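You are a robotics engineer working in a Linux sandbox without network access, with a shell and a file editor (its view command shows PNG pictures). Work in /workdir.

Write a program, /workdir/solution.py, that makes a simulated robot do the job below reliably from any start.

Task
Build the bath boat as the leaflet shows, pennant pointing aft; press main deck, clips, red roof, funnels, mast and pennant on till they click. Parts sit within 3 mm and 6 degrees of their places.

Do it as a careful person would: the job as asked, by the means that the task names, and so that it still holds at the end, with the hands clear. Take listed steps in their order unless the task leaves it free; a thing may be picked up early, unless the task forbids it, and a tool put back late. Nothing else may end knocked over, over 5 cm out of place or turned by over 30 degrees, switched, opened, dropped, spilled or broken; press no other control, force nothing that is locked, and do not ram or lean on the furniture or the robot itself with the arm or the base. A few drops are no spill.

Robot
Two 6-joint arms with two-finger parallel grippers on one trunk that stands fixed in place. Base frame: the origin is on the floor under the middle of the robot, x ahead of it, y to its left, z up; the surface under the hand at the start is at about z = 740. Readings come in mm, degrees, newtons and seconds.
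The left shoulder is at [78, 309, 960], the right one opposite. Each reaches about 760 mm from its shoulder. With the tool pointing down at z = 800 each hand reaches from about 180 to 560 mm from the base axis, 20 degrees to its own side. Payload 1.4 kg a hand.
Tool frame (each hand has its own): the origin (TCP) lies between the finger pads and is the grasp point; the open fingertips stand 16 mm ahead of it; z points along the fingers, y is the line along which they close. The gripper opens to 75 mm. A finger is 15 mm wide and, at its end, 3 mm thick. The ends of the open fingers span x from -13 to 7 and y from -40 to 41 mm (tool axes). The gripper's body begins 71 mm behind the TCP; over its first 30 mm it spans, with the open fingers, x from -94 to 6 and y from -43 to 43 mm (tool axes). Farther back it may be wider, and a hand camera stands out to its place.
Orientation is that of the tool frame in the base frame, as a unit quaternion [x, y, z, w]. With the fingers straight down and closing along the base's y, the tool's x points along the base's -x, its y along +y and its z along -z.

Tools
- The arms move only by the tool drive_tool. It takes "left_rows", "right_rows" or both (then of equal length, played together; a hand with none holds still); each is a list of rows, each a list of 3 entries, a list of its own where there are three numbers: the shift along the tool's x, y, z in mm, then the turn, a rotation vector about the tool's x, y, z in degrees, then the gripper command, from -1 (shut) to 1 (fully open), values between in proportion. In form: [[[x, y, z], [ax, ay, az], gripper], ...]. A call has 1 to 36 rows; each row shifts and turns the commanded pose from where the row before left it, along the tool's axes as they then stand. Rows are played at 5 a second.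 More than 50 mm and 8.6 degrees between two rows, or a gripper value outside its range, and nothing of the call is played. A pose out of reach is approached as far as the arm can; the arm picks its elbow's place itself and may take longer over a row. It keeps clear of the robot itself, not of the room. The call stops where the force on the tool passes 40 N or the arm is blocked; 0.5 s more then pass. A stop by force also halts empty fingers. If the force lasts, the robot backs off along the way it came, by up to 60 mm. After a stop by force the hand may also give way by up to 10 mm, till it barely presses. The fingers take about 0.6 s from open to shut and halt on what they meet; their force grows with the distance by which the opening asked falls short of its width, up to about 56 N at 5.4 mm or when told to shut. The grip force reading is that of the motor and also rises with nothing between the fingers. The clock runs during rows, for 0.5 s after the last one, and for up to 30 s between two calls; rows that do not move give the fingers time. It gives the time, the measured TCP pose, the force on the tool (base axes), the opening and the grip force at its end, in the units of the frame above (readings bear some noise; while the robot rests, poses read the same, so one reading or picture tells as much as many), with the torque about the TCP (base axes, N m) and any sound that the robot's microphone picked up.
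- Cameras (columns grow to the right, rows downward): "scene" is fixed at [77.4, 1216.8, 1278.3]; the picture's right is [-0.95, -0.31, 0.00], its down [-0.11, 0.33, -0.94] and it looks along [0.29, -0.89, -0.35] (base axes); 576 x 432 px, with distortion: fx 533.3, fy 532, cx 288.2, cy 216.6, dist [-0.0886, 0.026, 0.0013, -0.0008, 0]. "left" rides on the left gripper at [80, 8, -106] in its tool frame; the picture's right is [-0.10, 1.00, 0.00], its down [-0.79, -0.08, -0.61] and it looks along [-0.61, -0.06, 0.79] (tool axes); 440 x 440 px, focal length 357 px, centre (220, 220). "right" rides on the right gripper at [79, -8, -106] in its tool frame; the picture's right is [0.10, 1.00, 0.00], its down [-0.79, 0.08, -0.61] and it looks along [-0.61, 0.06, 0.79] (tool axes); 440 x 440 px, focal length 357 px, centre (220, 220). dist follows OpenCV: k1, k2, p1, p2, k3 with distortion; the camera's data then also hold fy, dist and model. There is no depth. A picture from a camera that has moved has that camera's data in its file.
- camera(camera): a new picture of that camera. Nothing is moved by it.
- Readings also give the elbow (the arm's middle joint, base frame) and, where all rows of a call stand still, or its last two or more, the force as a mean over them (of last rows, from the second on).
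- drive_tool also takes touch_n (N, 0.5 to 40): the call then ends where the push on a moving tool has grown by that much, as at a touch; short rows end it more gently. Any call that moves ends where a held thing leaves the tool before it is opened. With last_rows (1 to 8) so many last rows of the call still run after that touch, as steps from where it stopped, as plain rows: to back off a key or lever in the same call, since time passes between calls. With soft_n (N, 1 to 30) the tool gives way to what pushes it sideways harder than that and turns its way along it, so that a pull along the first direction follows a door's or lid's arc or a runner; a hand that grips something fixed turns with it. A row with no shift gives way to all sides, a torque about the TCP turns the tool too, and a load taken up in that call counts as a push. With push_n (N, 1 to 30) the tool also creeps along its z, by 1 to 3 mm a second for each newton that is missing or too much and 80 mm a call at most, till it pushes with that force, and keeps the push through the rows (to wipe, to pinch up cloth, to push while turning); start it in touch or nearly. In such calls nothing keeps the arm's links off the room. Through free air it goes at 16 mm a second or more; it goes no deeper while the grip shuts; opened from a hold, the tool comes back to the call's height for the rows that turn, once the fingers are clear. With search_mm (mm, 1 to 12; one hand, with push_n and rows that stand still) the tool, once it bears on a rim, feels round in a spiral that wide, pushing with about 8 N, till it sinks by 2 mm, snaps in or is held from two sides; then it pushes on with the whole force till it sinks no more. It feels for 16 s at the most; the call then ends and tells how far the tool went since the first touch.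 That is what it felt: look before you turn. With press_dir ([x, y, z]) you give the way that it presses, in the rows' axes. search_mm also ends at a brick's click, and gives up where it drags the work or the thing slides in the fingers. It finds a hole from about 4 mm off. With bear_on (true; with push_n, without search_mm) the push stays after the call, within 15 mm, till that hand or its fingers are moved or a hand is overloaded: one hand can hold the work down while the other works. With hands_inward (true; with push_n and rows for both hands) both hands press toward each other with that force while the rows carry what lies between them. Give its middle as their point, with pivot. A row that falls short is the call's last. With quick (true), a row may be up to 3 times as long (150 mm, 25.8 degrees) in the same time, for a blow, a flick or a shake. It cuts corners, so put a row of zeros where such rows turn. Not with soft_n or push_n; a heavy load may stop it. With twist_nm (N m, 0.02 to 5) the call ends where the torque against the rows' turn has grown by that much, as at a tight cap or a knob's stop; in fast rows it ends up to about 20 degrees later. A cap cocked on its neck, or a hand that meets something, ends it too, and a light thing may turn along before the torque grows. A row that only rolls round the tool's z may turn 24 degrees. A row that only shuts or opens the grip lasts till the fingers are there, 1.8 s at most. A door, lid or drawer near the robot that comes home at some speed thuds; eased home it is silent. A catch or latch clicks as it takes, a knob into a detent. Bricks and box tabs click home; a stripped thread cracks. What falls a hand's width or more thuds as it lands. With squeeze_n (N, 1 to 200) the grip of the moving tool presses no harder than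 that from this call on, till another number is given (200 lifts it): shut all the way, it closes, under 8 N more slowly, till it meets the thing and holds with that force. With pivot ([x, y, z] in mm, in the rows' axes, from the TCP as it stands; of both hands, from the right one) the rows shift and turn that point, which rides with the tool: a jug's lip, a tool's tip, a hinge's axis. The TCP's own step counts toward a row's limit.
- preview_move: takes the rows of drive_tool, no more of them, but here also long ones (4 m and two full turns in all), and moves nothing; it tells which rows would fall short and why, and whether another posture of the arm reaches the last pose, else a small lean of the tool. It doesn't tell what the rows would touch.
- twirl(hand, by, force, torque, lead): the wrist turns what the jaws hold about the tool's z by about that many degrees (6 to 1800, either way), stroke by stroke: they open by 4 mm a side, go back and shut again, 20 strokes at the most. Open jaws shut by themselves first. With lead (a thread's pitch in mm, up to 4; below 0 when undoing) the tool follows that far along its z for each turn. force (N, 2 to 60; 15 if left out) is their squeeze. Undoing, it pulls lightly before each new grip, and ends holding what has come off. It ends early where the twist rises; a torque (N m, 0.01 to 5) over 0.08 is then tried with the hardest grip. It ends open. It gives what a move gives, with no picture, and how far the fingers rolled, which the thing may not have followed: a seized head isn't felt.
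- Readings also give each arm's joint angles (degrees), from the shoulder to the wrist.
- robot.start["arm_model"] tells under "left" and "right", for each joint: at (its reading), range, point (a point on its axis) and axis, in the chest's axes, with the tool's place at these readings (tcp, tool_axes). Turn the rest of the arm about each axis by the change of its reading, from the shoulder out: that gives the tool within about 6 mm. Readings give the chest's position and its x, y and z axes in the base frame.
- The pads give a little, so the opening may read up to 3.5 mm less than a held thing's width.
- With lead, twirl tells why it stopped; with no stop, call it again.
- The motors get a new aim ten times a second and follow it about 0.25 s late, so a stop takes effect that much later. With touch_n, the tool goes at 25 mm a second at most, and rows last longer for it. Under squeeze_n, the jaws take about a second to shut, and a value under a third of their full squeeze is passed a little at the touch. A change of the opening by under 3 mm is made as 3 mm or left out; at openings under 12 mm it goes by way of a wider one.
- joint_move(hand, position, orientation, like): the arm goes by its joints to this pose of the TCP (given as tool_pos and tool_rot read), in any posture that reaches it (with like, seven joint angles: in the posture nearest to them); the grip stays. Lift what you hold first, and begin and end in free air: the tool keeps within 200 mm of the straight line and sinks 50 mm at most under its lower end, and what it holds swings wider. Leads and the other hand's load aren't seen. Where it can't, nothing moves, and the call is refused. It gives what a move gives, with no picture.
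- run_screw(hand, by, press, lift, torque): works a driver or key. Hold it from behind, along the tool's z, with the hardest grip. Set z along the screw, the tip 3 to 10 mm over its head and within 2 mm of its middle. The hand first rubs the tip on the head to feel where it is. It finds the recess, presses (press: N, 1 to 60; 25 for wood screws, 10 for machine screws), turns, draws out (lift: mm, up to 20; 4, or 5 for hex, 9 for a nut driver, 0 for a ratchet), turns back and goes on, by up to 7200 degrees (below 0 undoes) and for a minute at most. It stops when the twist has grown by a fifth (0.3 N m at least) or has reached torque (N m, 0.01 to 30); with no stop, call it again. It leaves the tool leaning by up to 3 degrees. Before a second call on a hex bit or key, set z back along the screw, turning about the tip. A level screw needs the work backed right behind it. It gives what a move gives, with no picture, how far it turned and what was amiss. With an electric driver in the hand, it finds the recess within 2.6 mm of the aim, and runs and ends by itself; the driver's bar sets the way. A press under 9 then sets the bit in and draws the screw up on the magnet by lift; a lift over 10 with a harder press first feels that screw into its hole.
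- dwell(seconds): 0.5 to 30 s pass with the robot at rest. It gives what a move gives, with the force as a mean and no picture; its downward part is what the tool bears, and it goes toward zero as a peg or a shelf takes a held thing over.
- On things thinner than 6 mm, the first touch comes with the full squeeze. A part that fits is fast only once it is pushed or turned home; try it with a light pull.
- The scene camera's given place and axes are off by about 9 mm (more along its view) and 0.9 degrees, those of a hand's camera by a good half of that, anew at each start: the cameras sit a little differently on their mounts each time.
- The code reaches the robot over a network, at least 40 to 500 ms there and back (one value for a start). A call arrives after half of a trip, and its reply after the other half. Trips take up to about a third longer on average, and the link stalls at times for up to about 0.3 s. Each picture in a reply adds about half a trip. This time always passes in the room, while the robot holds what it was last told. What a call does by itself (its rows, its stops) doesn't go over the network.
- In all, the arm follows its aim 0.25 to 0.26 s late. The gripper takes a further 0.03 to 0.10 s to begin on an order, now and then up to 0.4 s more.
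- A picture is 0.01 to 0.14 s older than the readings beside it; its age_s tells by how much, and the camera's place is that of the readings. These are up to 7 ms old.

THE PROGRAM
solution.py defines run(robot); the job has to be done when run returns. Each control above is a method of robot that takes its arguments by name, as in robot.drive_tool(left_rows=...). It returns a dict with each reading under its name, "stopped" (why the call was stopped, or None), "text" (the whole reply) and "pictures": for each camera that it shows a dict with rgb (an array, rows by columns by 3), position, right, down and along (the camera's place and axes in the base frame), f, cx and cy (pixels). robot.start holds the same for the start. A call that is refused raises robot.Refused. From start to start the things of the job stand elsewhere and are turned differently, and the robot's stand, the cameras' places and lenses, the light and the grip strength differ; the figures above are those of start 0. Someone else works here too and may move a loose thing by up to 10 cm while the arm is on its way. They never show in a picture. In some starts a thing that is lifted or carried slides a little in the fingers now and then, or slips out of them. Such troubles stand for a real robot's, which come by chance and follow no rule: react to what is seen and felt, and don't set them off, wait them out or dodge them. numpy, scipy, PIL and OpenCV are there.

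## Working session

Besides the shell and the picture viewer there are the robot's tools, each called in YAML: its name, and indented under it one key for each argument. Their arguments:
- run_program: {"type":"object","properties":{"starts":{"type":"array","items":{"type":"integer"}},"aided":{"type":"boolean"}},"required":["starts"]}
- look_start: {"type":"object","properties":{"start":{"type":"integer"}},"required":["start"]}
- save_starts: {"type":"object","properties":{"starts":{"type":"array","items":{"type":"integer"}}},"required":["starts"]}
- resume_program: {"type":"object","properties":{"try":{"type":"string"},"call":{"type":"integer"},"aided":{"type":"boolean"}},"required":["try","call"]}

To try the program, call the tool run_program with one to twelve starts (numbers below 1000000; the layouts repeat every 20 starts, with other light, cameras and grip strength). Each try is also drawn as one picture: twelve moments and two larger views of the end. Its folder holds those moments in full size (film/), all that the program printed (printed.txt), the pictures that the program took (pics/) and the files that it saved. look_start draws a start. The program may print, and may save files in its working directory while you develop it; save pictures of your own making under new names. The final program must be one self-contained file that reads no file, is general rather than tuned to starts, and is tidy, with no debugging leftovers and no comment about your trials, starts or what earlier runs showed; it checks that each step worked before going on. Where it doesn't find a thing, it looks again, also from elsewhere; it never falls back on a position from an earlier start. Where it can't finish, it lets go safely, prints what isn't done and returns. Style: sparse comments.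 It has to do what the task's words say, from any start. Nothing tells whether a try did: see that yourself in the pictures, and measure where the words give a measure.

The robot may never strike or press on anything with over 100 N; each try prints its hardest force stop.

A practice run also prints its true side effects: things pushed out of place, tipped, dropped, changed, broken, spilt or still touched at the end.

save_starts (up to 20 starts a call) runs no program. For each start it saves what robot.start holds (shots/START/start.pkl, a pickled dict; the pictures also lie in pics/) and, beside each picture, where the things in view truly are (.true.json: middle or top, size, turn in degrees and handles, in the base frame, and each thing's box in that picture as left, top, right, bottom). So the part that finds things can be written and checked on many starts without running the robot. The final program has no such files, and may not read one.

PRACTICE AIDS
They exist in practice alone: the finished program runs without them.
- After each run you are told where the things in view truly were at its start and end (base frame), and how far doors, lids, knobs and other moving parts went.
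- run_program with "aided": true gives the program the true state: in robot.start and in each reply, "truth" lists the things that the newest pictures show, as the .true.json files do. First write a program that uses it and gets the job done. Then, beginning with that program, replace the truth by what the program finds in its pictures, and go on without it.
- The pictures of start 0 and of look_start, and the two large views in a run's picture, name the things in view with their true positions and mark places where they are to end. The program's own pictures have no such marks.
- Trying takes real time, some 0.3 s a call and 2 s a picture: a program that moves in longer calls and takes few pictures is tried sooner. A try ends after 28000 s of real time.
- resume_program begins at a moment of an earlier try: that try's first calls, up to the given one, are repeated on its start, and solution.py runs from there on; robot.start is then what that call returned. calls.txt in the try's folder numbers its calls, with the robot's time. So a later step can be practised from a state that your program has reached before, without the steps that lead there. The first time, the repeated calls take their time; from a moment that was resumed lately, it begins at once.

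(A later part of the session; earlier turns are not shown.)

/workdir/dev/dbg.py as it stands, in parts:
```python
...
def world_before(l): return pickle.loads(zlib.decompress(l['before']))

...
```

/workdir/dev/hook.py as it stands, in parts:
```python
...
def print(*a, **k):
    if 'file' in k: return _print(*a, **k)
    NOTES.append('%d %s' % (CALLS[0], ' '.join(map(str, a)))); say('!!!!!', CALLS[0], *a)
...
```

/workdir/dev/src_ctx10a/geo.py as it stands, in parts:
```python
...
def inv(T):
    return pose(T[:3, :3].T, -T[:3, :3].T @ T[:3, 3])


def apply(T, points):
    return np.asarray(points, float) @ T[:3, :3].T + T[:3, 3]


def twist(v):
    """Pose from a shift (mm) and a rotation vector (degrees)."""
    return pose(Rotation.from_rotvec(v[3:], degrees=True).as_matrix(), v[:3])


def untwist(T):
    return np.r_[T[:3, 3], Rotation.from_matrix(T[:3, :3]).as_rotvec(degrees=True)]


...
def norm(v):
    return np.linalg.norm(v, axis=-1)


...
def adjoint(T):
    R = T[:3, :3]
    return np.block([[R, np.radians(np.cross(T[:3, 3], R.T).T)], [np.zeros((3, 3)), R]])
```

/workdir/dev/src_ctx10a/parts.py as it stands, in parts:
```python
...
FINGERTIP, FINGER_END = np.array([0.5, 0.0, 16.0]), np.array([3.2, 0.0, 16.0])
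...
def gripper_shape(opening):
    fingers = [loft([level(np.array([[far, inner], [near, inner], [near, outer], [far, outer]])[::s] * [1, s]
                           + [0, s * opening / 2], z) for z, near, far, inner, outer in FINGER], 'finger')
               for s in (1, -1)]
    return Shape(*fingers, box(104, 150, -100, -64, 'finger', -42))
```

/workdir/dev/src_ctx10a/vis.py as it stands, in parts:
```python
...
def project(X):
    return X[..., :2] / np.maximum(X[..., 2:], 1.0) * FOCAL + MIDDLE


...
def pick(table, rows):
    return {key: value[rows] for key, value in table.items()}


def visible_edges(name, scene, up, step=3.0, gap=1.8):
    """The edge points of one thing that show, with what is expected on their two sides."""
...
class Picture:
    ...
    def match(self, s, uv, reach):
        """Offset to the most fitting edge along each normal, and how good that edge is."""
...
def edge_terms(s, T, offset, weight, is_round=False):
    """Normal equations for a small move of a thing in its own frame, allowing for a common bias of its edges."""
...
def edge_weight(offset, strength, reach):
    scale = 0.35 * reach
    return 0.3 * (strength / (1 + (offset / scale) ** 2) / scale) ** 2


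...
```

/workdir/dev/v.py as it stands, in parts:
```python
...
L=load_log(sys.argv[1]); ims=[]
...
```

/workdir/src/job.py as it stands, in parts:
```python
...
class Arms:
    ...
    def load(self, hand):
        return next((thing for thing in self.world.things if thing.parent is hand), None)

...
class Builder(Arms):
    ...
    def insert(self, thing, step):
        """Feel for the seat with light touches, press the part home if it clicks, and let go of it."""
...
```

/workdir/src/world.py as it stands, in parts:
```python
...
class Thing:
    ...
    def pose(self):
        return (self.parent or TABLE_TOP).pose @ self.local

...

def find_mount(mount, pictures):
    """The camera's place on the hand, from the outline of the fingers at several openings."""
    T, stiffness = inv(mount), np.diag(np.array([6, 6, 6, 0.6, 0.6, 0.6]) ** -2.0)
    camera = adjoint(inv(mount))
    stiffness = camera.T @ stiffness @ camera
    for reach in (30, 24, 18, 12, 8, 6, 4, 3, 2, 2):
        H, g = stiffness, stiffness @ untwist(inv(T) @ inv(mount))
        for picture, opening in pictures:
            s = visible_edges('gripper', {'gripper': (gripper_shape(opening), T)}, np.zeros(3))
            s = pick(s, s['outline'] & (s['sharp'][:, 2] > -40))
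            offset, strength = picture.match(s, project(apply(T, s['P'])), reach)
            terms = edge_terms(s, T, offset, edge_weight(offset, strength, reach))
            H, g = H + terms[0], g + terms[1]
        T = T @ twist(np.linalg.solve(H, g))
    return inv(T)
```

```bash
cd /workdir; cat dev/p.py; echo; awk '$1>=179 && $1<=193' runs/044_start56/debug.txt | cut -c1-160; echo; awk '$1>=249 && $1<=292' runs/044_start54/debug.txt | cut -c1-160
```

```text
"""p.py run [from-pattern] [to-pattern] [all]: compact view of a printed log"""
import sys,glob,re
f=glob.glob(f'/workdir/runs/{sys.argv[1]}'+('' if '_' in sys.argv[1] else '*')+'/debug.txt')[0]; a=sys.argv[2:]; full='all' in a; a=[x for x in a if x!='all']
on=not a
for l in open(f):
    l=l.rstrip()
    if not on and re.search(a[0],l): on=True
    elif on and len(a)>1 and re.search(a[1],l): break
    if not on or not l: continue
    if not full and re.match(r' *\d+  [lr] d',l) and ' T ' not in l+' ' and 'heard' not in l and 'stopped' not in l: continue
    print(re.sub(r'\[ ','[',re.sub(r' +',' ',l)).replace('MISS[] ','')[:230])

 179 LOOK#62 l clip:89 cabin:72 clip:72 MISS[] slip[-0.3 -0.1 -0.3  0.  -0.8 -0.1]     0.3s
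 180  r d[ 60.  342.8 -71.2] e[ 0.7  1.5 -1.5] F[-3 -3  0] o74.9    
 181 LOOK#63 r hull:70 deck:76 green:68 funne:97 crown:93 MISS[]      0.7s
 182  r d[  1.   -2.3 -51. ] e[ 1.1 -0.9  2.2] F[ 0  0  1] o0.0    
 183 LOOK#64 r hull:70 deck:67 sun:94 funne:92 green:65 crown:91 funne:90 MISS[]      0.9s
 184  r d[-1.   1.  -2.2] e[-0.6  0.1  3. ] F[  0   0  11] o0.0    
 185  r d[-1.   0.1 25.6] e[-1.4 -0.1 -4.7] F[ 1  0 -2] o0.0    
 186  r d[  1.8   0.6  30.1] e[ 1.1  0.5 -1.4] F[ 0  0 -1] o0.0    
 187  r d[-0.1 -1.3  2.5] e[ 0.3 -0.8  1.1] F[ 1  1 -1] o74.9    
 188 LOOK#65 r hull:71 deck:79 green:73 funne:98 crown:93 crown:88 MISS[]      0.5s
 189  r d[  1.1   2.7 -55.3] e[ 1.2  0.8  1.5] F[-1  0  1] o0.0    
 190 LOOK#66 r hull:72 deck:68 sun:92 funne:90 green:73 crown:91 funne:91 MISS[]      0.8s
 191  r d[-0.7  0.1 -1.1] e[ 0.4  0.1  3.7] F[  3   1  11] o0.0    
 192  r d[-1.4 -0.1 24. ] e[-1.3 -0.8 -6.1] F[ 2  0  0] o0.0    
 193  r d[-0.1  0.6 34.8] e[-0.4  0.5  2.1] F[-2 -2  0] o0.0    

 249  r d[332.2 188.9 -73.5] e[-0.6  0.9  0.6] F[ 0  0  0] o75.0    
 250 LOOK#76 r sun:86 wheel:90 MISS[]      0.3s
 251  r d[  2.9  -2.4 -34.7] e[ 0.4  0.5  2. ] F[-1  0  1] o40.9    
 252 LOOK#77 r sun:76 wheel:92 funne:69 funne:72 MISS[]      0.4s
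 253  r d[ -0.2  -3.2 -23.4] e[-0.1 -1.4 -0.6] F[ 0  0  1] o40.9    
 254  r d[ -0.9   1.8 -23.7] e[-0.7  0.1  0.5] F[ 0 -1  1] o40.9    
 255 LOOK#78 r funne:62 sun:66 funne:54 wheel:84 MISS[]      0.5s
 256  r d[ 0.   1.2 -1.8] e[-3.4 -1.   1. ] F[ 1  0  9] o40.9    
 257  r d[  2.6   0.6  24.9] e[ 2.6  0.  -4.8] F[ 1  0 -2] o40.9    
 258  r d[-0.9 -0.6 58.1] e[-0.9 -0.7  0.4] F[ 0  0 -1] o40.9    
 259  r d[ 4.2  1.1  4.1] e[ 1.3  0.5  3.9] F[-5 -1  0] o75.0    
 260 LOOK#79 r sun:89 wheel:92 MISS[]      0.3s
 261  r d[ -5.6  -1.8 -41.6] e[-1.6  0.2 -1.8] F[ 0  0  0] o40.9    
 262 LOOK#80 r sun:78 wheel:92 funne:75 funne:75 MISS[]      0.3s
 263  r d[  1.5   2.1 -18. ] e[ 0.3 -0.4  0. ] F[ 1  0  1] o40.9    
 264  r d[  0.6   0.1 -23.6] e[ 0.8  0.6  1.6] F[ 0  0  1] o40.9    
 265 LOOK#81 r funne:68 sun:72 funne:56 wheel:88 MISS[]      0.4s
 266  r d[ 0.4 -0.6 -2.6] e[-1.  -1.2  1.2] F[ 3  1  6] o40.9    
 267  r d[-0.2  1.3 -0.5] e[-1.   0.6  0.3] F[-7 -2  6] o40.9    
 268  r d[ 0.4 -0.7  0. ] e[-0.5 -0.4  0.4] F[-7 -2  7] o40.9    
 269  r d[ 0.1  0.4 -0.1] e[-0.6  0.2  0.3] F[-8 -2  8] o40.9    
 270  r d[  2.2   0.5  23.6] e[ 2.3  0.3 -6.1] F[ 2  0 -2] o40.9    
 271  r d[  0.1   0.1  58.7] e[ 0.1  0.1 -0.2] F[ 0  0 -1] o40.9    
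 272  r d[-1.8 -0.6  1.2] e[-0.2  0.1  0.8] F[ 11   2   0] o75.0    
 273 LOOK#82 r sun:89 wheel:91 MISS[]      0.3s
 274  r d[ -0.7  -0.2 -31.6] e[ 0.6 -0.2  3.4] F[-2 -1  0] o40.9    
 275 LOOK#83 r sun:77 wheel:90 funne:75 funne:85 MISS[]      0.3s
 276  r d[ -1.6   0.8 -24.3] e[-0.5 -0.3  0.1] F[ 0  0  1] o40.9    
 277  r d[  0.2   0.  -24.7] e[-0.3  0.6  0.3] F[-1  0  1] o40.9    
 278 LOOK#84 r funne:68 sun:73 funne:57 wheel:90 MISS[]      0.5s
 279  r d[-0.5  0.6 -1.5] e[-2.7 -0.5  1. ] F[ 2  0  6] o40.9    
 280  r d[ 1.7 -0.1 -0.1] e[-0.3 -0.3  0.6] F[-5 -2  5] o40.9    
 281  r d[ 1.   0.1 -0.1] e[ 0.2 -0.1  0.5] F[ 3  0  7] o40.9    
 282  r d[ 2.5  0.7  0.5] e F[-1  0  6] o26.0    
 283  r d[ 0.2 -0.1 22.9] e[ 0.3 -0.2 -7.1] F[ 2  0 -2] o26.0    
 284 LOOK#85 r sun:66 funne:64 funne:61 wheel:86 MISS[]      0.5s
 285  r d[-277.5  225.1   81.3] e[-0.6  1.1  0.6] F[ 2  3  0] o26.0  rel [-1.2 -0.9 42.4 -0.   0.2  0.2]  
 286 LOOK#86 r sun:63 hull:82 deck:67 cabin:89 wheel:76 funne:82 clip:68 MISS[]  rel [-0.4 -0.8 39.8  0.1 -0.2  0.6]    0.7s
 287  r d[ -0.2  -0.8 -26.3] e[-1.1 -0.7  1.4] F[ 2  3  1] o26.0  rel [ 0.3 -0.6 13.6  0.1  0.1 -0. ]  
 288 LOOK#87 r sun:62 hull:84 deck:66 cabin:81 funne:85 clip:76 MISS[]  rel [ 1.3  0.3 12.2  0.1 -0.  -0. ]    0.7s
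 289  r d[-0.7  0.8 -2.2] e[-0.5 -0.2  0.3] F[-1 -1  0] o26.0  rel [ 0.5 -0.4 10.   0.1 -0.  -0.1]  
 290  r d[ 0.2  0.3 -0.7] e[-0.  -0.1  0.4] F[-1 -2  1] o26.0  rel [ 0.1 -0.2  9.4  0.1  0.1 -0.1]  
 291  r d[ 1.   1.4 -7.5] e[ 0.9  1.2  1.4] F[-1 -1  4] o26.0 T rel [-1.4  1.1  2.   0.3  0.4 -0.1]  
 292  r d[ 0.8  0.  -1. ] e[ 1.8  1.4  4. ] F[-1 -1 10] o26.0 T rel [-1.4  2.   1.1  0.4  0.4 -0.2]  
```

```bash
cd /workdir; export OMP_NUM_THREADS=1 OPENBLAS_NUM_THREADS=1; python3 dev/v.py 044_start56 64 66 s=600 c=2; cat dev/v.py; cat dev/dbg.py
```

```text
"""v.py run looks... [s=size] [c=cols] [z=x,y,half] [raw] : montage of logged looks"""
import sys; sys.path.insert(0,'/workdir/src'); sys.path.insert(0,'/workdir/dev')
import pickle,glob
from dbg import *
o=dict(x.split('=') if '=' in x else (x,1) for x in sys.argv[2:] if not x[0].isdigit()); ids=[]
for x in sys.argv[2:]:
    if x[0].isdigit(): ids+=list(range(int(x.split('-')[0]),int(x.split('-')[-1])+1))
L=load_log(sys.argv[1]); ims=[]
crop=tuple(map(int,o['z'].split(','))) if 'z' in o else None
for i in ids:
    l=L[i]; rgb=cv2.imdecode(l['rgb'],1); scene={}
    if 'C' in l and 'raw' not in o: scene={'gripper':(gripper_shape(l['opening']),inv(l['mount'])),**{k:(SHAPES[kind],inv(l['C'])@T) for k,(kind,T) in l['things'].items()}}
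    size=int(o.get('s',380)); im=draw_scene(scene,rgb,max(1,round(size/(2*crop[2] if crop else 440))),l.get('seen',()),l.get('missed',()),crop)
    im=cv2.resize(im,(size,size),interpolation=cv2.INTER_AREA); cv2.putText(im,str(i),(4,18),0,.6,(255,255,0),2); ims.append(im)
montage(ims,int(o.get('c',4)),'/tmp/m.png')
from job import *
def campose(pic):
    R = np.c_[pic['right'], pic['down'], pic['along']]
    return pose(Rotation.from_matrix(R).as_matrix(), pic['position'])
def draw_scene(scene, rgb, sc=2, seen=(), missed=(), crop=None):
    im = cv2.resize(rgb, None, fx=sc, fy=sc, interpolation=cv2.INTER_CUBIC)
    for k, (sh, T) in scene.items():
        if k == 'gripper' and sc < 2: continue
        s = visible_edges(k, scene, np.zeros(3), 1.5/sc, 1.0)
        q = np.clip(np.round((project(apply(T, s['P']))+.5)*sc-.5).astype(int), 0, 440*sc-1)
        dark = COLOURS[sh.colours[0]] in ('finger','red','pink','black','brown','blue','orange')
        im[q[:,1], q[:,0]] = (255,0,0) if k in missed and not dark else (255,255,0) if k in missed else ((0,255,255) if dark else (255,0,255)) if k in seen else (128,128,255)
    im = im[::-1, ::-1]
    if crop: x,y,h = crop; x=int(np.clip(x,h,440-h)); y=int(np.clip(y,h,440-h)); im = im[(y-h)*sc:(y+h)*sc, (x-h)*sc:(x+h)*sc]
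    return np.ascontiguousarray(im)
def draw(v, rgb, sc=2, crop=None):
    return draw_scene(v.scene(), rgb, sc, [t.key for t in v.seen], [t.key for t in v.missed], crop)
def montage(ims, cols, out, size=None):
    if size: ims = [cv2.resize(np.ascontiguousarray(i), (size,size), interpolation=cv2.INTER_AREA if i.shape[0]>size else cv2.INTER_LINEAR) for i in ims]
    h = max(i.shape[0] for i in ims); w = max(i.shape[1] for i in ims)
    W = np.zeros((h*((len(ims)+cols-1)//cols), w*min(cols,len(ims)), 3), np.uint8)
    for k, i in enumerate(ims): W[k//cols*h:k//cols*h+i.shape[0], k%cols*w:k%cols*w+i.shape[1]] = i
    cv2.imwrite(out, W[..., ::-1])

import pickle,glob,zlib,sys,types
def load_log(run):
    f=open(glob.glob(f'/workdir/runs/{run}*/log.pkl' if '_' not in run else f'/workdir/runs/{run}/log.pkl')[0],'rb'); L=[]
    try:
        while True:
            x=pickle.load(f); L+=x if isinstance(x,list) else [x]
    except (EOFError,pickle.UnpicklingError): return L
import world as _w
import job as _w
sys.modules["solmod"]=_w
Thing.__setstate__=lambda s,d: s.__dict__.update(d,shape=SHAPES[d['kind']])
def world_before(l): return pickle.loads(zlib.decompress(l['before']))

Thing.laid_up = np.zeros(3)
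```

View /tmp/m.png

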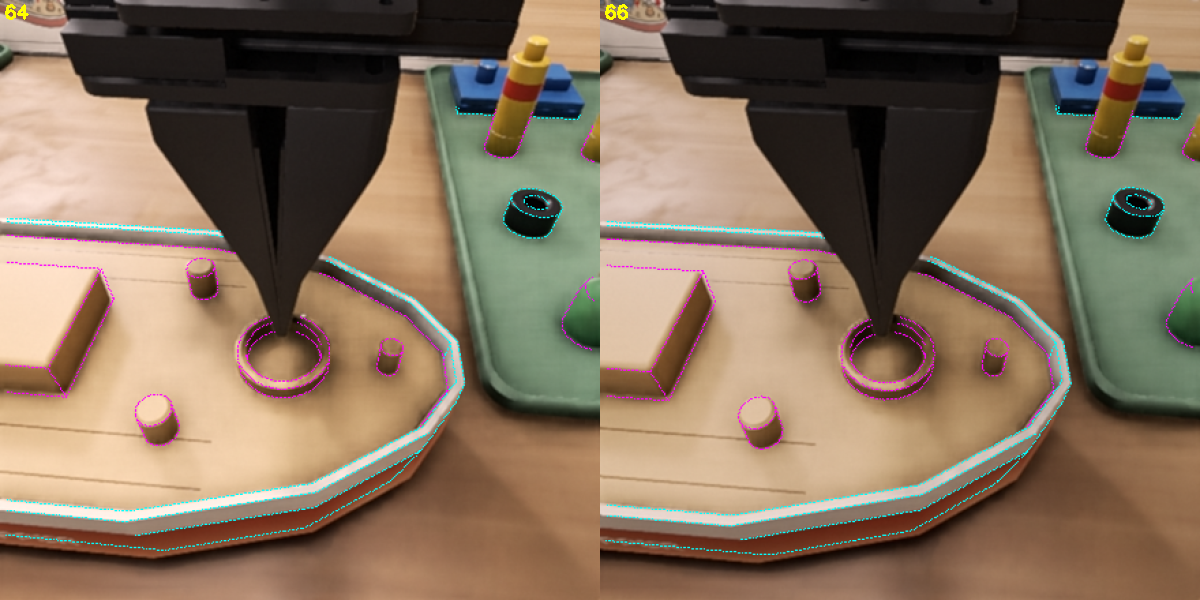

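```bash
cd /workdir; export OMP_NUM_THREADS=1 OPENBLAS_NUM_THREADS=1; cat > dev/tmount.py <<'EOF'
"""tmount.py runs... : calibrated mount against the given one (camera frame)"""
import sys; sys.path.insert(0,'/workdir/src'); sys.path.insert(0,'/workdir/dev')
from dbg import *
np.set_printoptions(precision=1,suppress=True,linewidth=200,sign=' ')
for d in sorted(x for a in sys.argv[1:] for x in glob.glob(f'/workdir/runs/{a}*')):
    f=open(d+'/log.pkl','rb'); L=[pickle.load(f) for _ in range(8)]
    w=world_before(L[7]); out=[]
    for h in w.hands.values():
        tip=apply(inv(h.mount),FINGERTIP); tip0=apply(inv(h.given_mount),FINGERTIP)
        out.append('%s %s range %+.1f'%(h.side[0],untwist(inv(h.given_mount)@h.mount),norm(tip)-norm(tip0)))
    print(d.split('/')[-1],*out,sep='   ')
EOF
python3 dev/tmount.py 044 039 034; python3 dev/v.py 044_start56 64 s=880 c=1 z=210,200,110
```

```text
Traceback (most recent call last):
  File "/workdir/dev/tmount.py", line 6, in <module>
    f=open(d+'/log.pkl','rb'); L=[pickle.load(f) for _ in range(8)]
FileNotFoundError: [Errno 2] No such file or directory: '/workdir/runs/034_start44/log.pkl'
```

View /tmp/m.png

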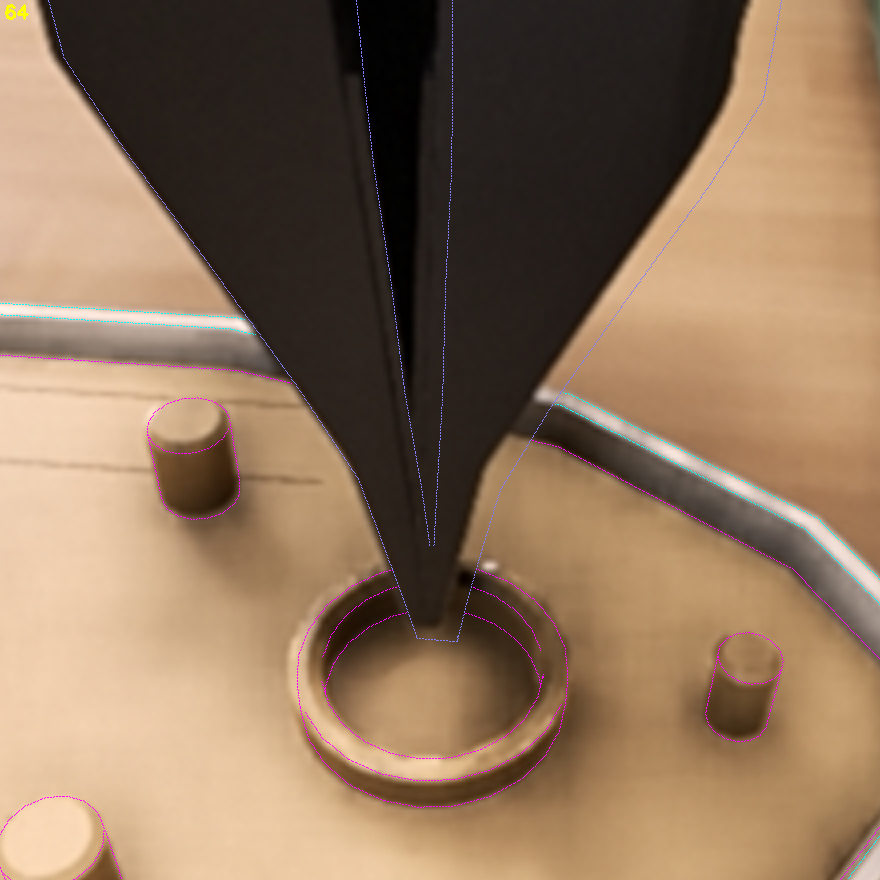

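```bash
cd /workdir; export OMP_NUM_THREADS=1 OPENBLAS_NUM_THREADS=1; sed -i "s#glob.glob(f'/workdir/runs/{a}\*')#glob.glob(f'/workdir/runs/{a}*/log.pkl')#; s#f=open(d+'/log.pkl','rb')#f=open(d,'rb')#; s#d.split('/')\[-1\]#d.split('/')[-2]#" dev/tmount.py; ls runs/*/log.pkl | tr '\n' ' ' | sed 's#runs/##g; s#/log.pkl##g'; echo; python3 dev/tmount.py 044 039 043 042; cat src/vis.py
```

```text
006_start0 007_start0 007_start10 007_start2 007_start4 007_start9 008_start0 009_start0 010_start0 012_start0 013_start0 015_start24 015_start25 015_start26 015_start27 015_start28 015_start29 015_start30 015_start31 015_start32 015_start33 015_start34 015_start35 021_start0 021_start2 021_start4 021_start6 025_start7 026_start7 027_start12 027_start15 027_start16 028_start15 029_start8 031_start19 032_start23 035_start49 036_start49 037_start49 038_start49 039_start37 039_start38 039_start40 039_start42 040_start37 041_start0 041_start2 041_start3 041_start4 042_start0 042_start3 042_start4 042_start5 043_start0 043_start3 043_start4 043_start5 044_start54 044_start55 044_start56 044_start57 044_start58 044_start59 044_start60 044_start61 
039_start37   l [ 3.   6.9  3.5  0.1  0.6  0.1] range -2.8   r [ 5.  -3.9 -2.5  0.1 -0.3 -0.1] range +2.2
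039_start38   l [-1.8  3.4  6.8 -0.  -0.1  0.3] range -6.4   r [ 2.8  5.9  9.4  0.3 -0.4  0.4] range -8.7
039_start40   l [ 4.8 -0.3  7.8 -0.5  0.8  0.2] range -7.7   r [ 1.8 -1.  -1.6 -0.3 -0.7 -0.3] range +1.5
039_start42   l [-1.   0.7  3.9 -0.1  0.8 -0.5] range -3.9   r [ 3.3  1.2  0.7 -0.2 -0.4 -0.5] range -0.5
042_start0   l [  0.8   3.1 -11.7  -0.5   0.4   0.3] range +12.0   r [-0.1  1.3 -0.2  0.2  0.  -0.4] range +0.4
042_start3   l [ 3.4 -4.6  0.2  0.2  0.3 -0.1] range -0.4   r [-0.6 -2.7 -4.   0.5 -0.1  0.1] range +3.7
042_start4   l [-1.8 -1.2 -0.9  0.6  0.2  0.7] range +0.8   r [-0.8 -1.   1.1 -0.1 -0.1  0.2] range -1.2
042_start5   l [-3.   3.8 -1.1 -0.1  0.3 -0.3] range +1.4   r [ 4.  -4.2 -8.9  0.4 -0.3 -0.3] range +8.6
043_start0   l [  0.8   3.1 -11.7  -0.5   0.4   0.3] range +12.0   r [-0.1  1.3 -0.2  0.2  0.  -0.4] range +0.3
043_start3   l [ 3.4 -4.6  0.2  0.2  0.3 -0.1] range -0.4   r [-0.6 -2.7 -4.   0.5 -0.1  0. ] range +3.8
043_start4   l [-1.8 -1.3 -0.9  0.6  0.2  0.7] range +0.8   r [-0.8 -1.   1.1 -0.1 -0.   0.2] range -1.2
043_start5   l [-3.   3.8 -1.1 -0.1  0.3 -0.3] range +1.4   r [ 4.  -4.2 -8.9  0.4 -0.3 -0.3] range +8.6
044_start54   l [-4.9  4.5  1.5 -0.1 -0.1 -0.2] range -1.0   r [ 4.2  1.3 -0.3 -0.3 -0.6  0.6] range +0.5
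044_start55   l [-6.2 -2.1 -3.2  0.2 -0.3  0. ] range +3.2   r [ -2.7  -3.  -11.2  -0.2  -0.6  -0.4] range +11.0
044_start56   l [-1.4 -2.8 -0.6 -0.1  0.2  0.1] range +0.3   r [ -5.2  -4.3 -10.6   0.2   0.3  -0.1] range +10.3
044_start57   l [ 3.  -1.7 16.1 -0.1  0.7  0.2] range -16.1   r [ 3.1  6.3  6.  -0.4 -0.2  0.2] range -5.3
044_start58   l [-1.4 -0.7  2.8  0.5  0.4  0.2] range -2.9   r [-1.9 -1.9 -1.  -0.1 -0.2  0.5] range +0.9
044_start59   l [ 2.8 -0.6 -1.1 -0.4  0.5 -0.3] range +1.0   r [-2.3 -0.4 -7.4  0.2 -0.2  0.4] range +7.4
044_start60   l [-1.   2.4  6.8 -0.3 -0.2  0.1] range -6.5   r [-1.5 -4.4 -2.2  0.1 -0.1  0.3] range +1.9
044_start61   l [-6.5 -4.1 -4.4  0.4  0.2  0.3] range +4.3   r [ 2.6 -5.3  2.4 -0.1  0.1  0.4] range -2.7
from geo import *

# Hue and its tolerance in degrees, then the ranges of saturation and of value.
PALETTE = {
    'red': (5, 6, 0.68, 1.0, 0.1, 1.0),
    'orange': (27, 6, 0.76, 1.0, 0.25, 1.0),
    'brown': (26, 7, 0.62, 0.78, 0.12, 0.58),
    'skin': (29, 7, 0.5, 0.76, 0.25, 1.0),
    'tan': (47, 14, 0.3, 0.68, 0.42, 1.0),
    'yellow': (47, 8, 0.7, 1.0, 0.2, 1.0),
    'green': (131, 14, 0.47, 0.8, 0.12, 1.0),
    'blue': (213, 11, 0.6, 1.0, 0.12, 1.0),
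    'glass': (198, 22, 0.3, 0.9, 0.1, 0.7),
    'pink': (338, 12, 0.48, 0.78, 0.2, 1.0),
    'white': (0, 180, 0.0, 0.25, 0.48, 1.0),
    'steel': (0, 180, 0.0, 0.22, 0.3, 1.0),
    'black': (0, 180, 0.0, 0.4, 0.0, 0.3),
    'finger': (0, 180, 0.0, 1.0, 0.0, 0.34),
    'tray': (130, 16, 0.24, 0.4, 0.25, 1.0),
}
COLOURS = list(PALETTE)
FOCAL, MIDDLE, SIDE = 356.8, 219.5, 440
GAMMA, DARK = 1.5, 0.12


class Shape:
    """Triangles and edges of a union of solids."""

    def __init__(self, *solids):
        points, tris, edges = [], [], []
        for V, faces, bevel in solids:
            base, sides = sum(map(len, points)), {}
            points.append(V)
            for face, colour in faces:
                normal = unit(np.cross(V[face], np.roll(V[face], -1, 0)).sum(0))
                tris += [(base + np.array([face[0], a, b]), normal, COLOURS.index(colour))
                         for a, b in zip(face[1:], face[2:])]
                for a, b in zip(face, face[1:] + face[:1]):
                    sides[a, b] = normal, colour
            edges += [(base + a, base + b, *sides[a, b], *sides[b, a], bevel) for a, b in sides if a < b]
        self.V = np.vstack(points)
        self.tris, self.normals, self.colours = map(np.array, zip(*tris))
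        self.a, self.b, self.n1, c1, self.n2, c2, self.bevel = map(np.array, zip(*edges))
        self.crease = ((self.n1 * self.n2).sum(1) < 0.82) | (c1 != c2)
        self.centre = (self.V.min(0) + self.V.max(0)) / 2
        self.radius = norm(self.V - self.centre).max()

    @cached_property
    def skin(self):
        """Points spread over the surface, about 3 mm apart."""
        points = []
        for a, b, c in self.V[self.tris]:
            n = int(max(norm(b - a), norm(c - a)) / 2) + 2
            u, v = np.meshgrid(np.linspace(0, 1, n), np.linspace(0, 1, n))
            points.append(a + np.c_[u[u + v < 1.001], v[u + v < 1.001]] @ [b - a, c - a])
        points = np.vstack([self.V] + points)
        return points[np.unique(np.round(points / 2.5), axis=0, return_index=True)[1]]

    @cached_property
    def facets(self):
        """Normals of the convex hull, each divided by its facet's distance from the centre of mass."""
        planes = ConvexHull(self.V).equations
        return planes[:, :3] / -(planes @ np.r_[self.skin.mean(0), 1])[:, None]

    def falls_on(self, down):
        """The side on which the shape comes to rest when it is let go with a direction downward."""
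        for _ in range(4):
            down = self.facets[(self.facets @ down).argmax()]
        return unit(down)

    def laid(self, R, spot):
        """The pose, turned by R, with the middle over a spot and the lowest point at its height."""
        return pose(R, spot - np.r_[R[:2] @ self.centre, (self.V @ R[2]).min()])


def project(X):
    return X[..., :2] / np.maximum(X[..., 2:], 1.0) * FOCAL + MIDDLE


def rays(uv):
    return np.concatenate([(uv - MIDDLE) / FOCAL, np.ones_like(uv[..., :1])], -1)


def in_frame(uv, border=4):
    return ((uv >= border) & (uv <= SIDE - 1 - border)).all(-1)


def cast(uv, scene):
    """Depth, normal, colour and owner of the nearest surface at each pixel; scene maps names to (shape, pose)."""
    D = rays(uv)
    depth, normal = np.full(len(D), 1e5), np.zeros((len(D), 3))
    colour, owner = np.full(len(D), -1), np.full(len(D), '', object)
    for name, (shape, T) in scene.items():
        V = apply(T, shape.V)
        q = project(V)
        near = np.flatnonzero((uv >= q.min(0)).all(1) & (uv <= q.max(0)).all(1) & (depth > V[:, 2].min()))
        if not len(near):
            continue
        N = shape.normals @ T[:3, :3].T
        d = (N * V[shape.tris[:, 0]]).sum(1)
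        front = np.flatnonzero(d < 0)
        P = V[shape.tris[front]]
        W, ray = np.cross(P, np.roll(P, -1, 1)).astype(np.float32), D[near].astype(np.float32)
        i, j = np.nonzero((ray @ W[:, 0].T <= 0) & (ray @ W[:, 1].T <= 0) & (ray @ W[:, 2].T <= 0))
        i, j = near[i], front[j]
        z = d[j] / np.minimum((D[i] * N[j]).sum(1), -1e-9)
        order = np.argsort(-z)
        order = order[z[order] < depth[i[order]]]
        i, j = i[order], j[order]
        depth[i], normal[i], colour[i], owner[i] = z[order], N[j], shape.colours[j], name
    return depth, normal, colour, owner


def edge_points(shape, T, step):
    """Points on the outline and the creases: in the part's frame, with their normals in the picture."""
    eye = inv(T)[:3, 3]
    A, B = shape.V[shape.a], shape.V[shape.b]
    ray = unit(eye - (A + B) / 2)
    f1, f2 = (shape.n1 * ray).sum(1), (shape.n2 * ray).sum(1)
    rim = (f1 > 0) != (f2 > 0)
    a, b = apply(T, A), apply(T, B)
    use = (rim | (shape.crease & (np.minimum(f1, f2) > 0.1))) & (np.minimum(a[:, 2], b[:, 2]) > 15)
    length = np.minimum(norm(project(a) - project(b)), 900) * use
    count = np.diff(np.r_[0, np.round(np.cumsum(length) / step)]).astype(int)
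    e = np.repeat(np.arange(len(A)), count)
    t = (np.arange(len(e)) - np.repeat(np.cumsum(count) - count, count) + 0.5) / count[e]
    P = A[e] + t[:, None] * (B - A)[e]
    mid = unit(shape.n1 + shape.n2)[e]
    side = unit(np.cross((B - A)[e], eye - P))
    side *= np.sign((side * mid).sum(1) + 1e-9)[:, None]
    half = np.maximum((mid * shape.n1[e]).sum(1), 0.5)[:, None]
    rounded = P + shape.bevel[e, None] * (np.where(rim[e, None], side, mid) - mid / half)
    return {'P': rounded, 'sharp': P, 'n': unit((side @ T[:3, :3].T)[:, :2]), 'e': e, 't': t}


def pick(table, rows):
    return {key: value[rows] for key, value in table.items()}


def visible_edges(name, scene, up, step=3.0, gap=1.8):
    """The edge points of one thing that show, with what is expected on their two sides."""
    shape, T = scene[name]
    s = edge_points(shape, T, step)
    s = pick(s, in_frame(project(apply(T, s['P']))))
    X = apply(T, s['sharp'])
    uv = project(X)
    hits = cast(np.vstack([uv, uv - gap * s['n'], uv + gap * s['n']]), scene)
    depth, normal, colour, owner = (h.reshape(3, len(X), *h.shape[1:]) for h in hits)
    ahead = X[:, 2] - depth
    facing = np.abs((normal[0] * unit(X)).sum(1))
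    shows = ahead[0] * np.maximum(facing, 0.25) < 0.7
    shows &= ~((owner[1:] != name) & (ahead[1:] > 4)).any(0) & (owner[1:] == name).any(0)
    flat = (colour[1] == colour[2]) & ((normal[1] * normal[2]).sum(1) > 0.9)
    shows &= ~(flat & (depth[2] - depth[1] < 3))
    s.update(inner=colour[1], outer=colour[2], rise=(normal[2] - normal[1]) @ up - flat,
             outline=(owner[1] == name) & (owner[2] != name))
    return pick(s, shows)


def hsv(image):
    """Hue, value, and a saturation that is freed of the camera's tone curve."""
    top, low = image.max(2), image.min(2)
    return cv2.cvtColor(image, cv2.COLOR_RGB2HSV)[..., 0], 1 - (low + 0.02) * (1.2 - top) / (1.2 - low) / (top + 0.02), top


def warmth_of(rgb):
    """Log ratios of red to blue on the pale green trays: their median tells the colour cast."""
    image = cv2.GaussianBlur(rgb.astype(np.float32) / 255, (0, 0), 1.5)[::4, ::4].copy()
    h, s, v = hsv(image)
    tray = image[(abs(h - 125) < 45) & (abs(s - 0.32) < 0.13) & (abs(v - 0.6) < 0.28)]
    return np.log(tray[:, 0] / tray[:, 2]) + 0.04


def brightness(colours):
    """What a step in colour is measured against; highlights count less, as the camera flattens them."""
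    return (norm(colours) + DARK) * np.clip(2.4 - 2 * np.abs(colours.mean(-1)) ** (1 / GAMMA), 0.45, 1)


class Picture:
    def __init__(self, rgb, warmth=0.0):
        image = rgb.astype(np.float32) / 255
        self.image = image ** GAMMA
        image = cv2.GaussianBlur(image, (0, 0), 0.7)
        gains = np.exp(np.float32([-0.5, 0, 0.5]) * np.float32(warmth) * (1 - image.min(2, keepdims=True) ** 10))
        balanced = np.minimum(image * gains, 1)
        h, s, v = hsv(np.where(image > 0.97, balanced.max(2, keepdims=True), balanced))

        def within(x, low, high, soft):
            return np.exp(-0.5 * (np.maximum(np.maximum(low - x, x - high), 0) / soft) ** 2)

        tint = np.array([within(wrap(h - hue), -span, span, 4) * within(s, s0, s1, 0.045)
                         for hue, span, s0, s1, _, _ in PALETTE.values()])
        glare = within(v, 0.55, 1, 0.06) * np.array([within(wrap(h - hue), -span - 6, span, 4) * (s < s1) * (s0 > 0.45)
                                                     for hue, span, s0, s1, _, _ in PALETTE.values()])
        tint[[COLOURS.index('white'), COLOURS.index('steel')]] *= 1 - 0.8 * tint[-1] * (v > 0.25)
        self.like = tint * [within(v, v0, v1, 0.06) for *_, v0, v1 in PALETTE.values()]
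        shaded = tint * [within(v, v0 / 2, v1, 0.06) for *_, v0, v1 in PALETTE.values()]
        self.maybe = np.maximum(np.max([self.like, 0.8 * shaded, 0.45 * glare], 0), 0.7 * within(v, 0, 0.14, 0.05))
        for shiny, least in ('steel', 0.6), ('black', 0.6 * within(s, 0, 0.2, 0.045)):
            self.maybe[COLOURS.index(shiny)] = np.maximum(self.maybe[COLOURS.index(shiny)], least)
        soft = cv2.GaussianBlur(self.image, (0, 0), 1.3)
        gx, gy = (cv2.Sobel(soft, cv2.CV_32F, *d) / 4 / brightness(soft)[..., None] for d in ((1, 0), (0, 1)))
        self.tensor = np.stack([(gx * gx).sum(2), 2 * (gx * gy).sum(2), (gy * gy).sum(2)], -1)

    def grain(self, uv, free):
        """The directions of the edges, as doubled angles, in a view that is redrawn from these pixels."""
        uv = uv.astype(np.float32)
        view = cv2.remap(cv2.GaussianBlur(self.image, (0, 0), 1), uv, None, cv2.INTER_LINEAR)
        shows = cv2.erode(cv2.remap(free, uv / 2, None, cv2.INTER_NEAREST), np.ones((5, 5), np.uint8))
        gx, gy = (cv2.Sobel(view, cv2.CV_32F, *d) / 4 / brightness(view)[..., None] for d in ((1, 0), (0, 1)))
        weight = shows / ((gx * gx + gy * gy).sum(2) + 0.05 ** 2)
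        return cv2.GaussianBlur(np.dstack([(gy * gy - gx * gx).sum(2), -2 * (gx * gy).sum(2)]) * weight[..., None], (0, 0), 1.2)

    def sides(self, s, inside, outside):
        """How well the colours at these places suit the two sides of each edge."""
        def suits(uv, own, other):
            x, y = np.moveaxis(np.clip(np.round(uv), 0, SIDE - 1).astype(int), -1, 0)
            return np.where(own < 0, 1 - 0.7 * self.like[other, y, x], self.maybe[own, y, x])

        inner, outer = s['inner'][:, None], s['outer'][:, None]
        return (0.2 + 0.8 * suits(inside, inner, outer)) * (0.2 + 0.8 * suits(outside, outer, inner))

    def match(self, s, uv, reach):
        """Offset to the most fitting edge along each normal, and how good that edge is."""
        k = np.arange(-reach - 2, reach + 2.01, 0.5)
        line = uv[:, None] + k[:, None] * s['n'][:, None]
        across = (s['n'][:, ::-1] * [1, -1])[:, None]
        profile = sum(cv2.remap(self.image, (line + o * across).astype(np.float32), None, cv2.INTER_CUBIC,
                                borderMode=cv2.BORDER_REPLICATE) for o in (-1, 0, 1)) / 3
        change = profile[:, 5:-3] - profile[:, 3:-5]
        slope = norm(change)
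        contrast = slope / brightness(profile[:, 4:-4])
        shaded = (s['inner'] == s['outer']) & (np.abs(s['rise']) > 0.5)
        wrong_way = shaded[:, None] & (change.sum(2) * s['rise'][:, None] < 0)
        good = np.minimum(contrast / 0.1, np.sqrt(contrast / 0.1)) * self.sides(s, line[:, :-8], line[:, 8:])
        good *= np.where(wrong_way, 0.3, 1.0)
        k = k[4:-4]
        peak = (slope[:, 1:-1] >= slope[:, :-2]) & (slope[:, 1:-1] > slope[:, 2:])
        score = peak * (good * np.exp(-0.5 * (k / (0.7 * reach)) ** 2))[:, 1:-1]
        i, j = np.arange(len(uv)), score.argmax(1) + 1
        left, top, right = slope[i, j - 1], slope[i, j], slope[i, j + 1]
        fine = np.clip(0.5 * (left - right) / np.minimum(left - 2 * top + right, -1e-6), -1, 1)
        return k[j] + 0.5 * fine, np.minimum(good[i, j], 1.0) * peak[i, j - 1]

    def agreement(self, s, uv):
        """How well the edges lie over real ones, for many layouts uv[point, layout] at once."""
        x, y = np.moveaxis(np.clip(np.round(uv), 0, SIDE - 1).astype(int), -1, 0)
        nx, ny = s['n'].T
        edge = np.einsum('ijk,ik->ij', self.tensor[y, x], np.c_[nx * nx, nx * ny, ny * ny].astype(np.float32))
        step = 2.5 * s['n'][:, None]
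        return (np.minimum(np.sqrt(np.abs(edge)) / 0.12, 1) * self.sides(s, uv - step, uv + step)).mean(0)


def strokes(starts, ends, size):
    """Lines drawn as a grain."""
    drawing = np.zeros((size, size, 2), np.float32)
    for a, b, (x, y) in zip(np.round(starts).astype(int), np.round(ends).astype(int), unit(ends - starts)):
        cv2.line(drawing, a, b, (x * x - y * y, 2 * x * y))
    return drawing


def edge_terms(s, T, offset, weight, is_round=False):
    """Normal equations for a small move of a thing in its own frame, allowing for a common bias of its edges."""
    X = apply(T, s['P'])
    G = np.c_[s['n'], -(s['n'] * X[:, :2]).sum(1) / X[:, 2]] * FOCAL / X[:, 2:] @ T[:3, :3]
    J = np.c_[G, np.radians(np.cross(s['P'], G)) * [1, 1, not is_round], s['n'], s['outline']]
    H, g = J.T @ (J * weight[:, None]), J.T @ (weight * offset)
    K = H[:6, 6:] @ np.linalg.inv(H[6:, 6:] + np.diag([40, 40, 12]))
    H, g = H[:6, :6] - K @ H[6:, :6], g[:6] - K @ g[6:]
    limit = np.linalg.inv(np.eye(6) + H * np.repeat([0.1, 0.07], 3) ** 2)
    return limit @ H, limit @ g


def edge_weight(offset, strength, reach):
    scale = 0.35 * reach
    return 0.3 * (strength / (1 + (offset / scale) ** 2) / scale) ** 2


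def silhouette(shape, T, colour=None, shrink=1):
    V = apply(T, shape.V)[shape.tris]
    front = ((shape.normals @ T[:3, :3].T * V[:, 0]).sum(1) < 0) & (V[..., 2].min(1) > 10)
    if colour is not None:
        front &= shape.colours == colour
    mask = np.zeros((SIDE // shrink, SIDE // shrink), np.uint8)
    for corners in np.round(((project(V[front]) + 0.5) / shrink - 0.5) * 8).astype(np.int32):
        cv2.fillConvexPoly(mask, corners, 1, shift=3)
    return mask
```

```bash
cd /workdir; export OMP_NUM_THREADS=1 OPENBLAS_NUM_THREADS=1; cat > /tmp/e1.py <<'EOF'
import sys; sys.path.insert(0,'/workdir/dev'); from ed import *
s=open('/workdir/src/world.py').read()
s=s[:s.index('def find_mount(')]+'''def find_mount(mount, shots):
    """The camera's place on the hand, from the outline of the fingers at several openings, and how well it fits."""
    def outlines(T, step):
        for picture, opening in shots:
            s = visible_edges('gripper', {'gripper': (gripper_shape(opening), T)}, np.zeros(3), step)
            yield picture, pick(s, s['outline'] & (s['sharp'][:, 2] > -40))

    given, shifts = inv(mount), np.array(list(product(range(-16, 17), range(-16, 17), range(-32, 33, 4))))
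    agreement = sum(picture.agreement(s, project(apply(given, s['P'])[:, None] + shifts)) for picture, s in outlines(given, 12))
    T = pose(p=shifts[agreement.argmax()]) @ given
    stiffness = adjoint(given).T @ np.diag(np.array([6, 6, 10, 0.6, 0.6, 0.6]) ** -2.0) @ adjoint(given)
    for reach in (12, 8, 6, 4, 3, 2, 2):
        H, g, scores = stiffness, stiffness @ untwist(inv(T) @ given), []
        for picture, s in outlines(T, 3):
            offset, strength = picture.match(s, project(apply(T, s['P'])), reach)
            terms = edge_terms(s, T, offset, edge_weight(offset, strength, reach))
            H, g = H + terms[0], g + terms[1]
            scores.append(np.mean(strength * np.exp(-0.5 * (offset / 1.1) ** 2)))
        T = T @ twist(np.linalg.solve(H, g))
    return inv(T), min(scores)
'''
open('/workdir/src/world.py','w').write(s)
EOF
python3 /tmp/e1.py
cat > dev/tmount.py <<'EOF'
"""tmount.py runs... : calibrate again from the logged shots"""
import sys,time; sys.path.insert(0,'/workdir/src'); sys.path.insert(0,'/workdir/dev')
from dbg import *
np.set_printoptions(precision=1,suppress=True,linewidth=200,sign=' ')
def one(d):
    f=open(d,'rb'); L=[]
    while len(L)<8:
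        x=pickle.load(f); L+=x if isinstance(x,list) else [x]
    w=world_before(L[7]); out=[]
    for h in w.hands.values():
        t0=time.time()
        shots=[(Picture(cv2.imdecode(l['rgb'],1)),world_before(l).hands[h.side].opening) for l in L[:6] if l['side']==h.side]
        m,score=find_mount(h.given_mount,shots)
        tip=apply(inv(m),FINGERTIP); tip0=apply(inv(h.mount),FINGERTIP)
        out.append('%s %s %.2f tip change %s'%(h.side[0],untwist(inv(h.given_mount)@m),score,tip-tip0))
    return '   '.join([d.split('/')[-2]]+out)+' %.1fs'%(time.time()-t0)
if __name__=='__main__':
    from multiprocessing import Pool
    for r in Pool(2).map(one,sorted(x for a in sys.argv[1:] for x in glob.glob(f'/workdir/runs/{a}*/log.pkl'))): print(r)
EOF
python3 dev/tmount.py 044 039 043 015 027 021
```

```text
multiprocessing.pool.RemoteTraceback: 
"""
Traceback (most recent call last):
  File "/workdir/dev/tmount.py", line 13, in one
    m,score=find_mount(h.given_mount,shots)
                       ^^^^^^^^^^^^^
AttributeError: 'Hand' object has no attribute 'given_mount'
"""

The above exception was the direct cause of the following exception:

Traceback (most recent call last):
  File "/workdir/dev/tmount.py", line 19, in <module>
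    for r in Pool(2).map(one,sorted(x for a in sys.argv[1:] for x in glob.glob(f'/workdir/runs/{a}*/log.pkl'))): print(r)
             ~~~~~~~~~~~^^^^^^^^^^^^^^^^^^^^^^^^^^^^^^^^^^^^^^^^^^^^^^^^^^^^^^^^^^^^^^^^^^^^^^^^^^^^^^^^^^^^^^^
AttributeError: 'Hand' object has no attribute 'given_mount'
```

```bash
cd /workdir; export OMP_NUM_THREADS=1 OPENBLAS_NUM_THREADS=1; sed -i "s/find_mount(h.given_mount,shots)/find_mount(given,shots)/; s/        t0=time.time()/        t0=time.time(); given=world_before(L[0]).hands[h.side].mount/; s/inv(h.given_mount)@m/inv(given)@m/" dev/tmount.py; python3 dev/tmount.py 044 039 043 015 027 021
```

```text
/workdir/src/vis.py:251: RuntimeWarning: Mean of empty slice.
  return (np.minimum(np.sqrt(np.abs(edge)) / 0.12, 1) * self.sides(s, uv - step, uv + step)).mean(0)
numpy/_core/_methods.py:136: RuntimeWarning: invalid value encountered in divide
  ret = um.true_divide(
/workdir/src/vis.py:251: RuntimeWarning: Mean of empty slice.
  return (np.minimum(np.sqrt(np.abs(edge)) / 0.12, 1) * self.sides(s, uv - step, uv + step)).mean(0)
numpy/_core/_methods.py:136: RuntimeWarning: invalid value encountered in divide
  ret = um.true_divide(
multiprocessing.pool.RemoteTraceback: 
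"""
Traceback (most recent call last):
  File "/workdir/dev/tmount.py", line 13, in one
    m,score=find_mount(given,shots)
            ~~~~~~~~~~^^^^^^^^^^^^^
  File "/workdir/src/world.py", line 577, in find_mount
    offset, strength = picture.match(s, project(apply(T, s['P'])), reach)
                       ~~~~~~~~~~~~~^^^^^^^^^^^^^^^^^^^^^^^^^^^^^^^^^^^^^
  File "/workdir/src/vis.py", line 228, in match
    profile = sum(cv2.remap(self.image, (line + o * across).astype(np.float32), None, cv2.INTER_CUBIC,
              ~~~^^^^^^^^^^^^^^^^^^^^^^^^^^^^^^^^^^^^^^^^^^^^^^^^^^^^^^^^^^^^^^^^^^^^^^^^^^^^^^^^^^^^^
  File "/workdir/src/vis.py", line 228, in <genexpr>
    profile = sum(cv2.remap(self.image, (line + o * across).astype(np.float32), None, cv2.INTER_CUBIC,
                  ~~~~~~~~~^^^^^^^^^^^^^^^^^^^^^^^^^^^^^^^^^^^^^^^^^^^^^^^^^^^^^^^^^^^^^^^^^^^^^^^^^^^
cv2.error: OpenCV(4.12.0) /io/opencv/modules/imgproc/src/imgwarp.cpp:1703: error: (-215:Assertion failed) !_map1.empty() in function 'remap'

"""

The above exception was the direct cause of the following exception:

Traceback (most recent call last):
  File "/workdir/dev/tmount.py", line 19, in <module>
    for r in Pool(2).map(one,sorted(x for a in sys.argv[1:] for x in glob.glob(f'/workdir/runs/{a}*/log.pkl'))): print(r)
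             ~~~~~~~~~~~^^^^^^^^^^^^^^^^^^^^^^^^^^^^^^^^^^^^^^^^^^^^^^^^^^^^^^^^^^^^^^^^^^^^^^^^^^^^^^^^^^^^^^^
cv2.error: OpenCV(4.12.0) /io/opencv/modules/imgproc/src/imgwarp.cpp:1703: error: (-215:Assertion failed) !_map1.empty() in function 'remap'
```

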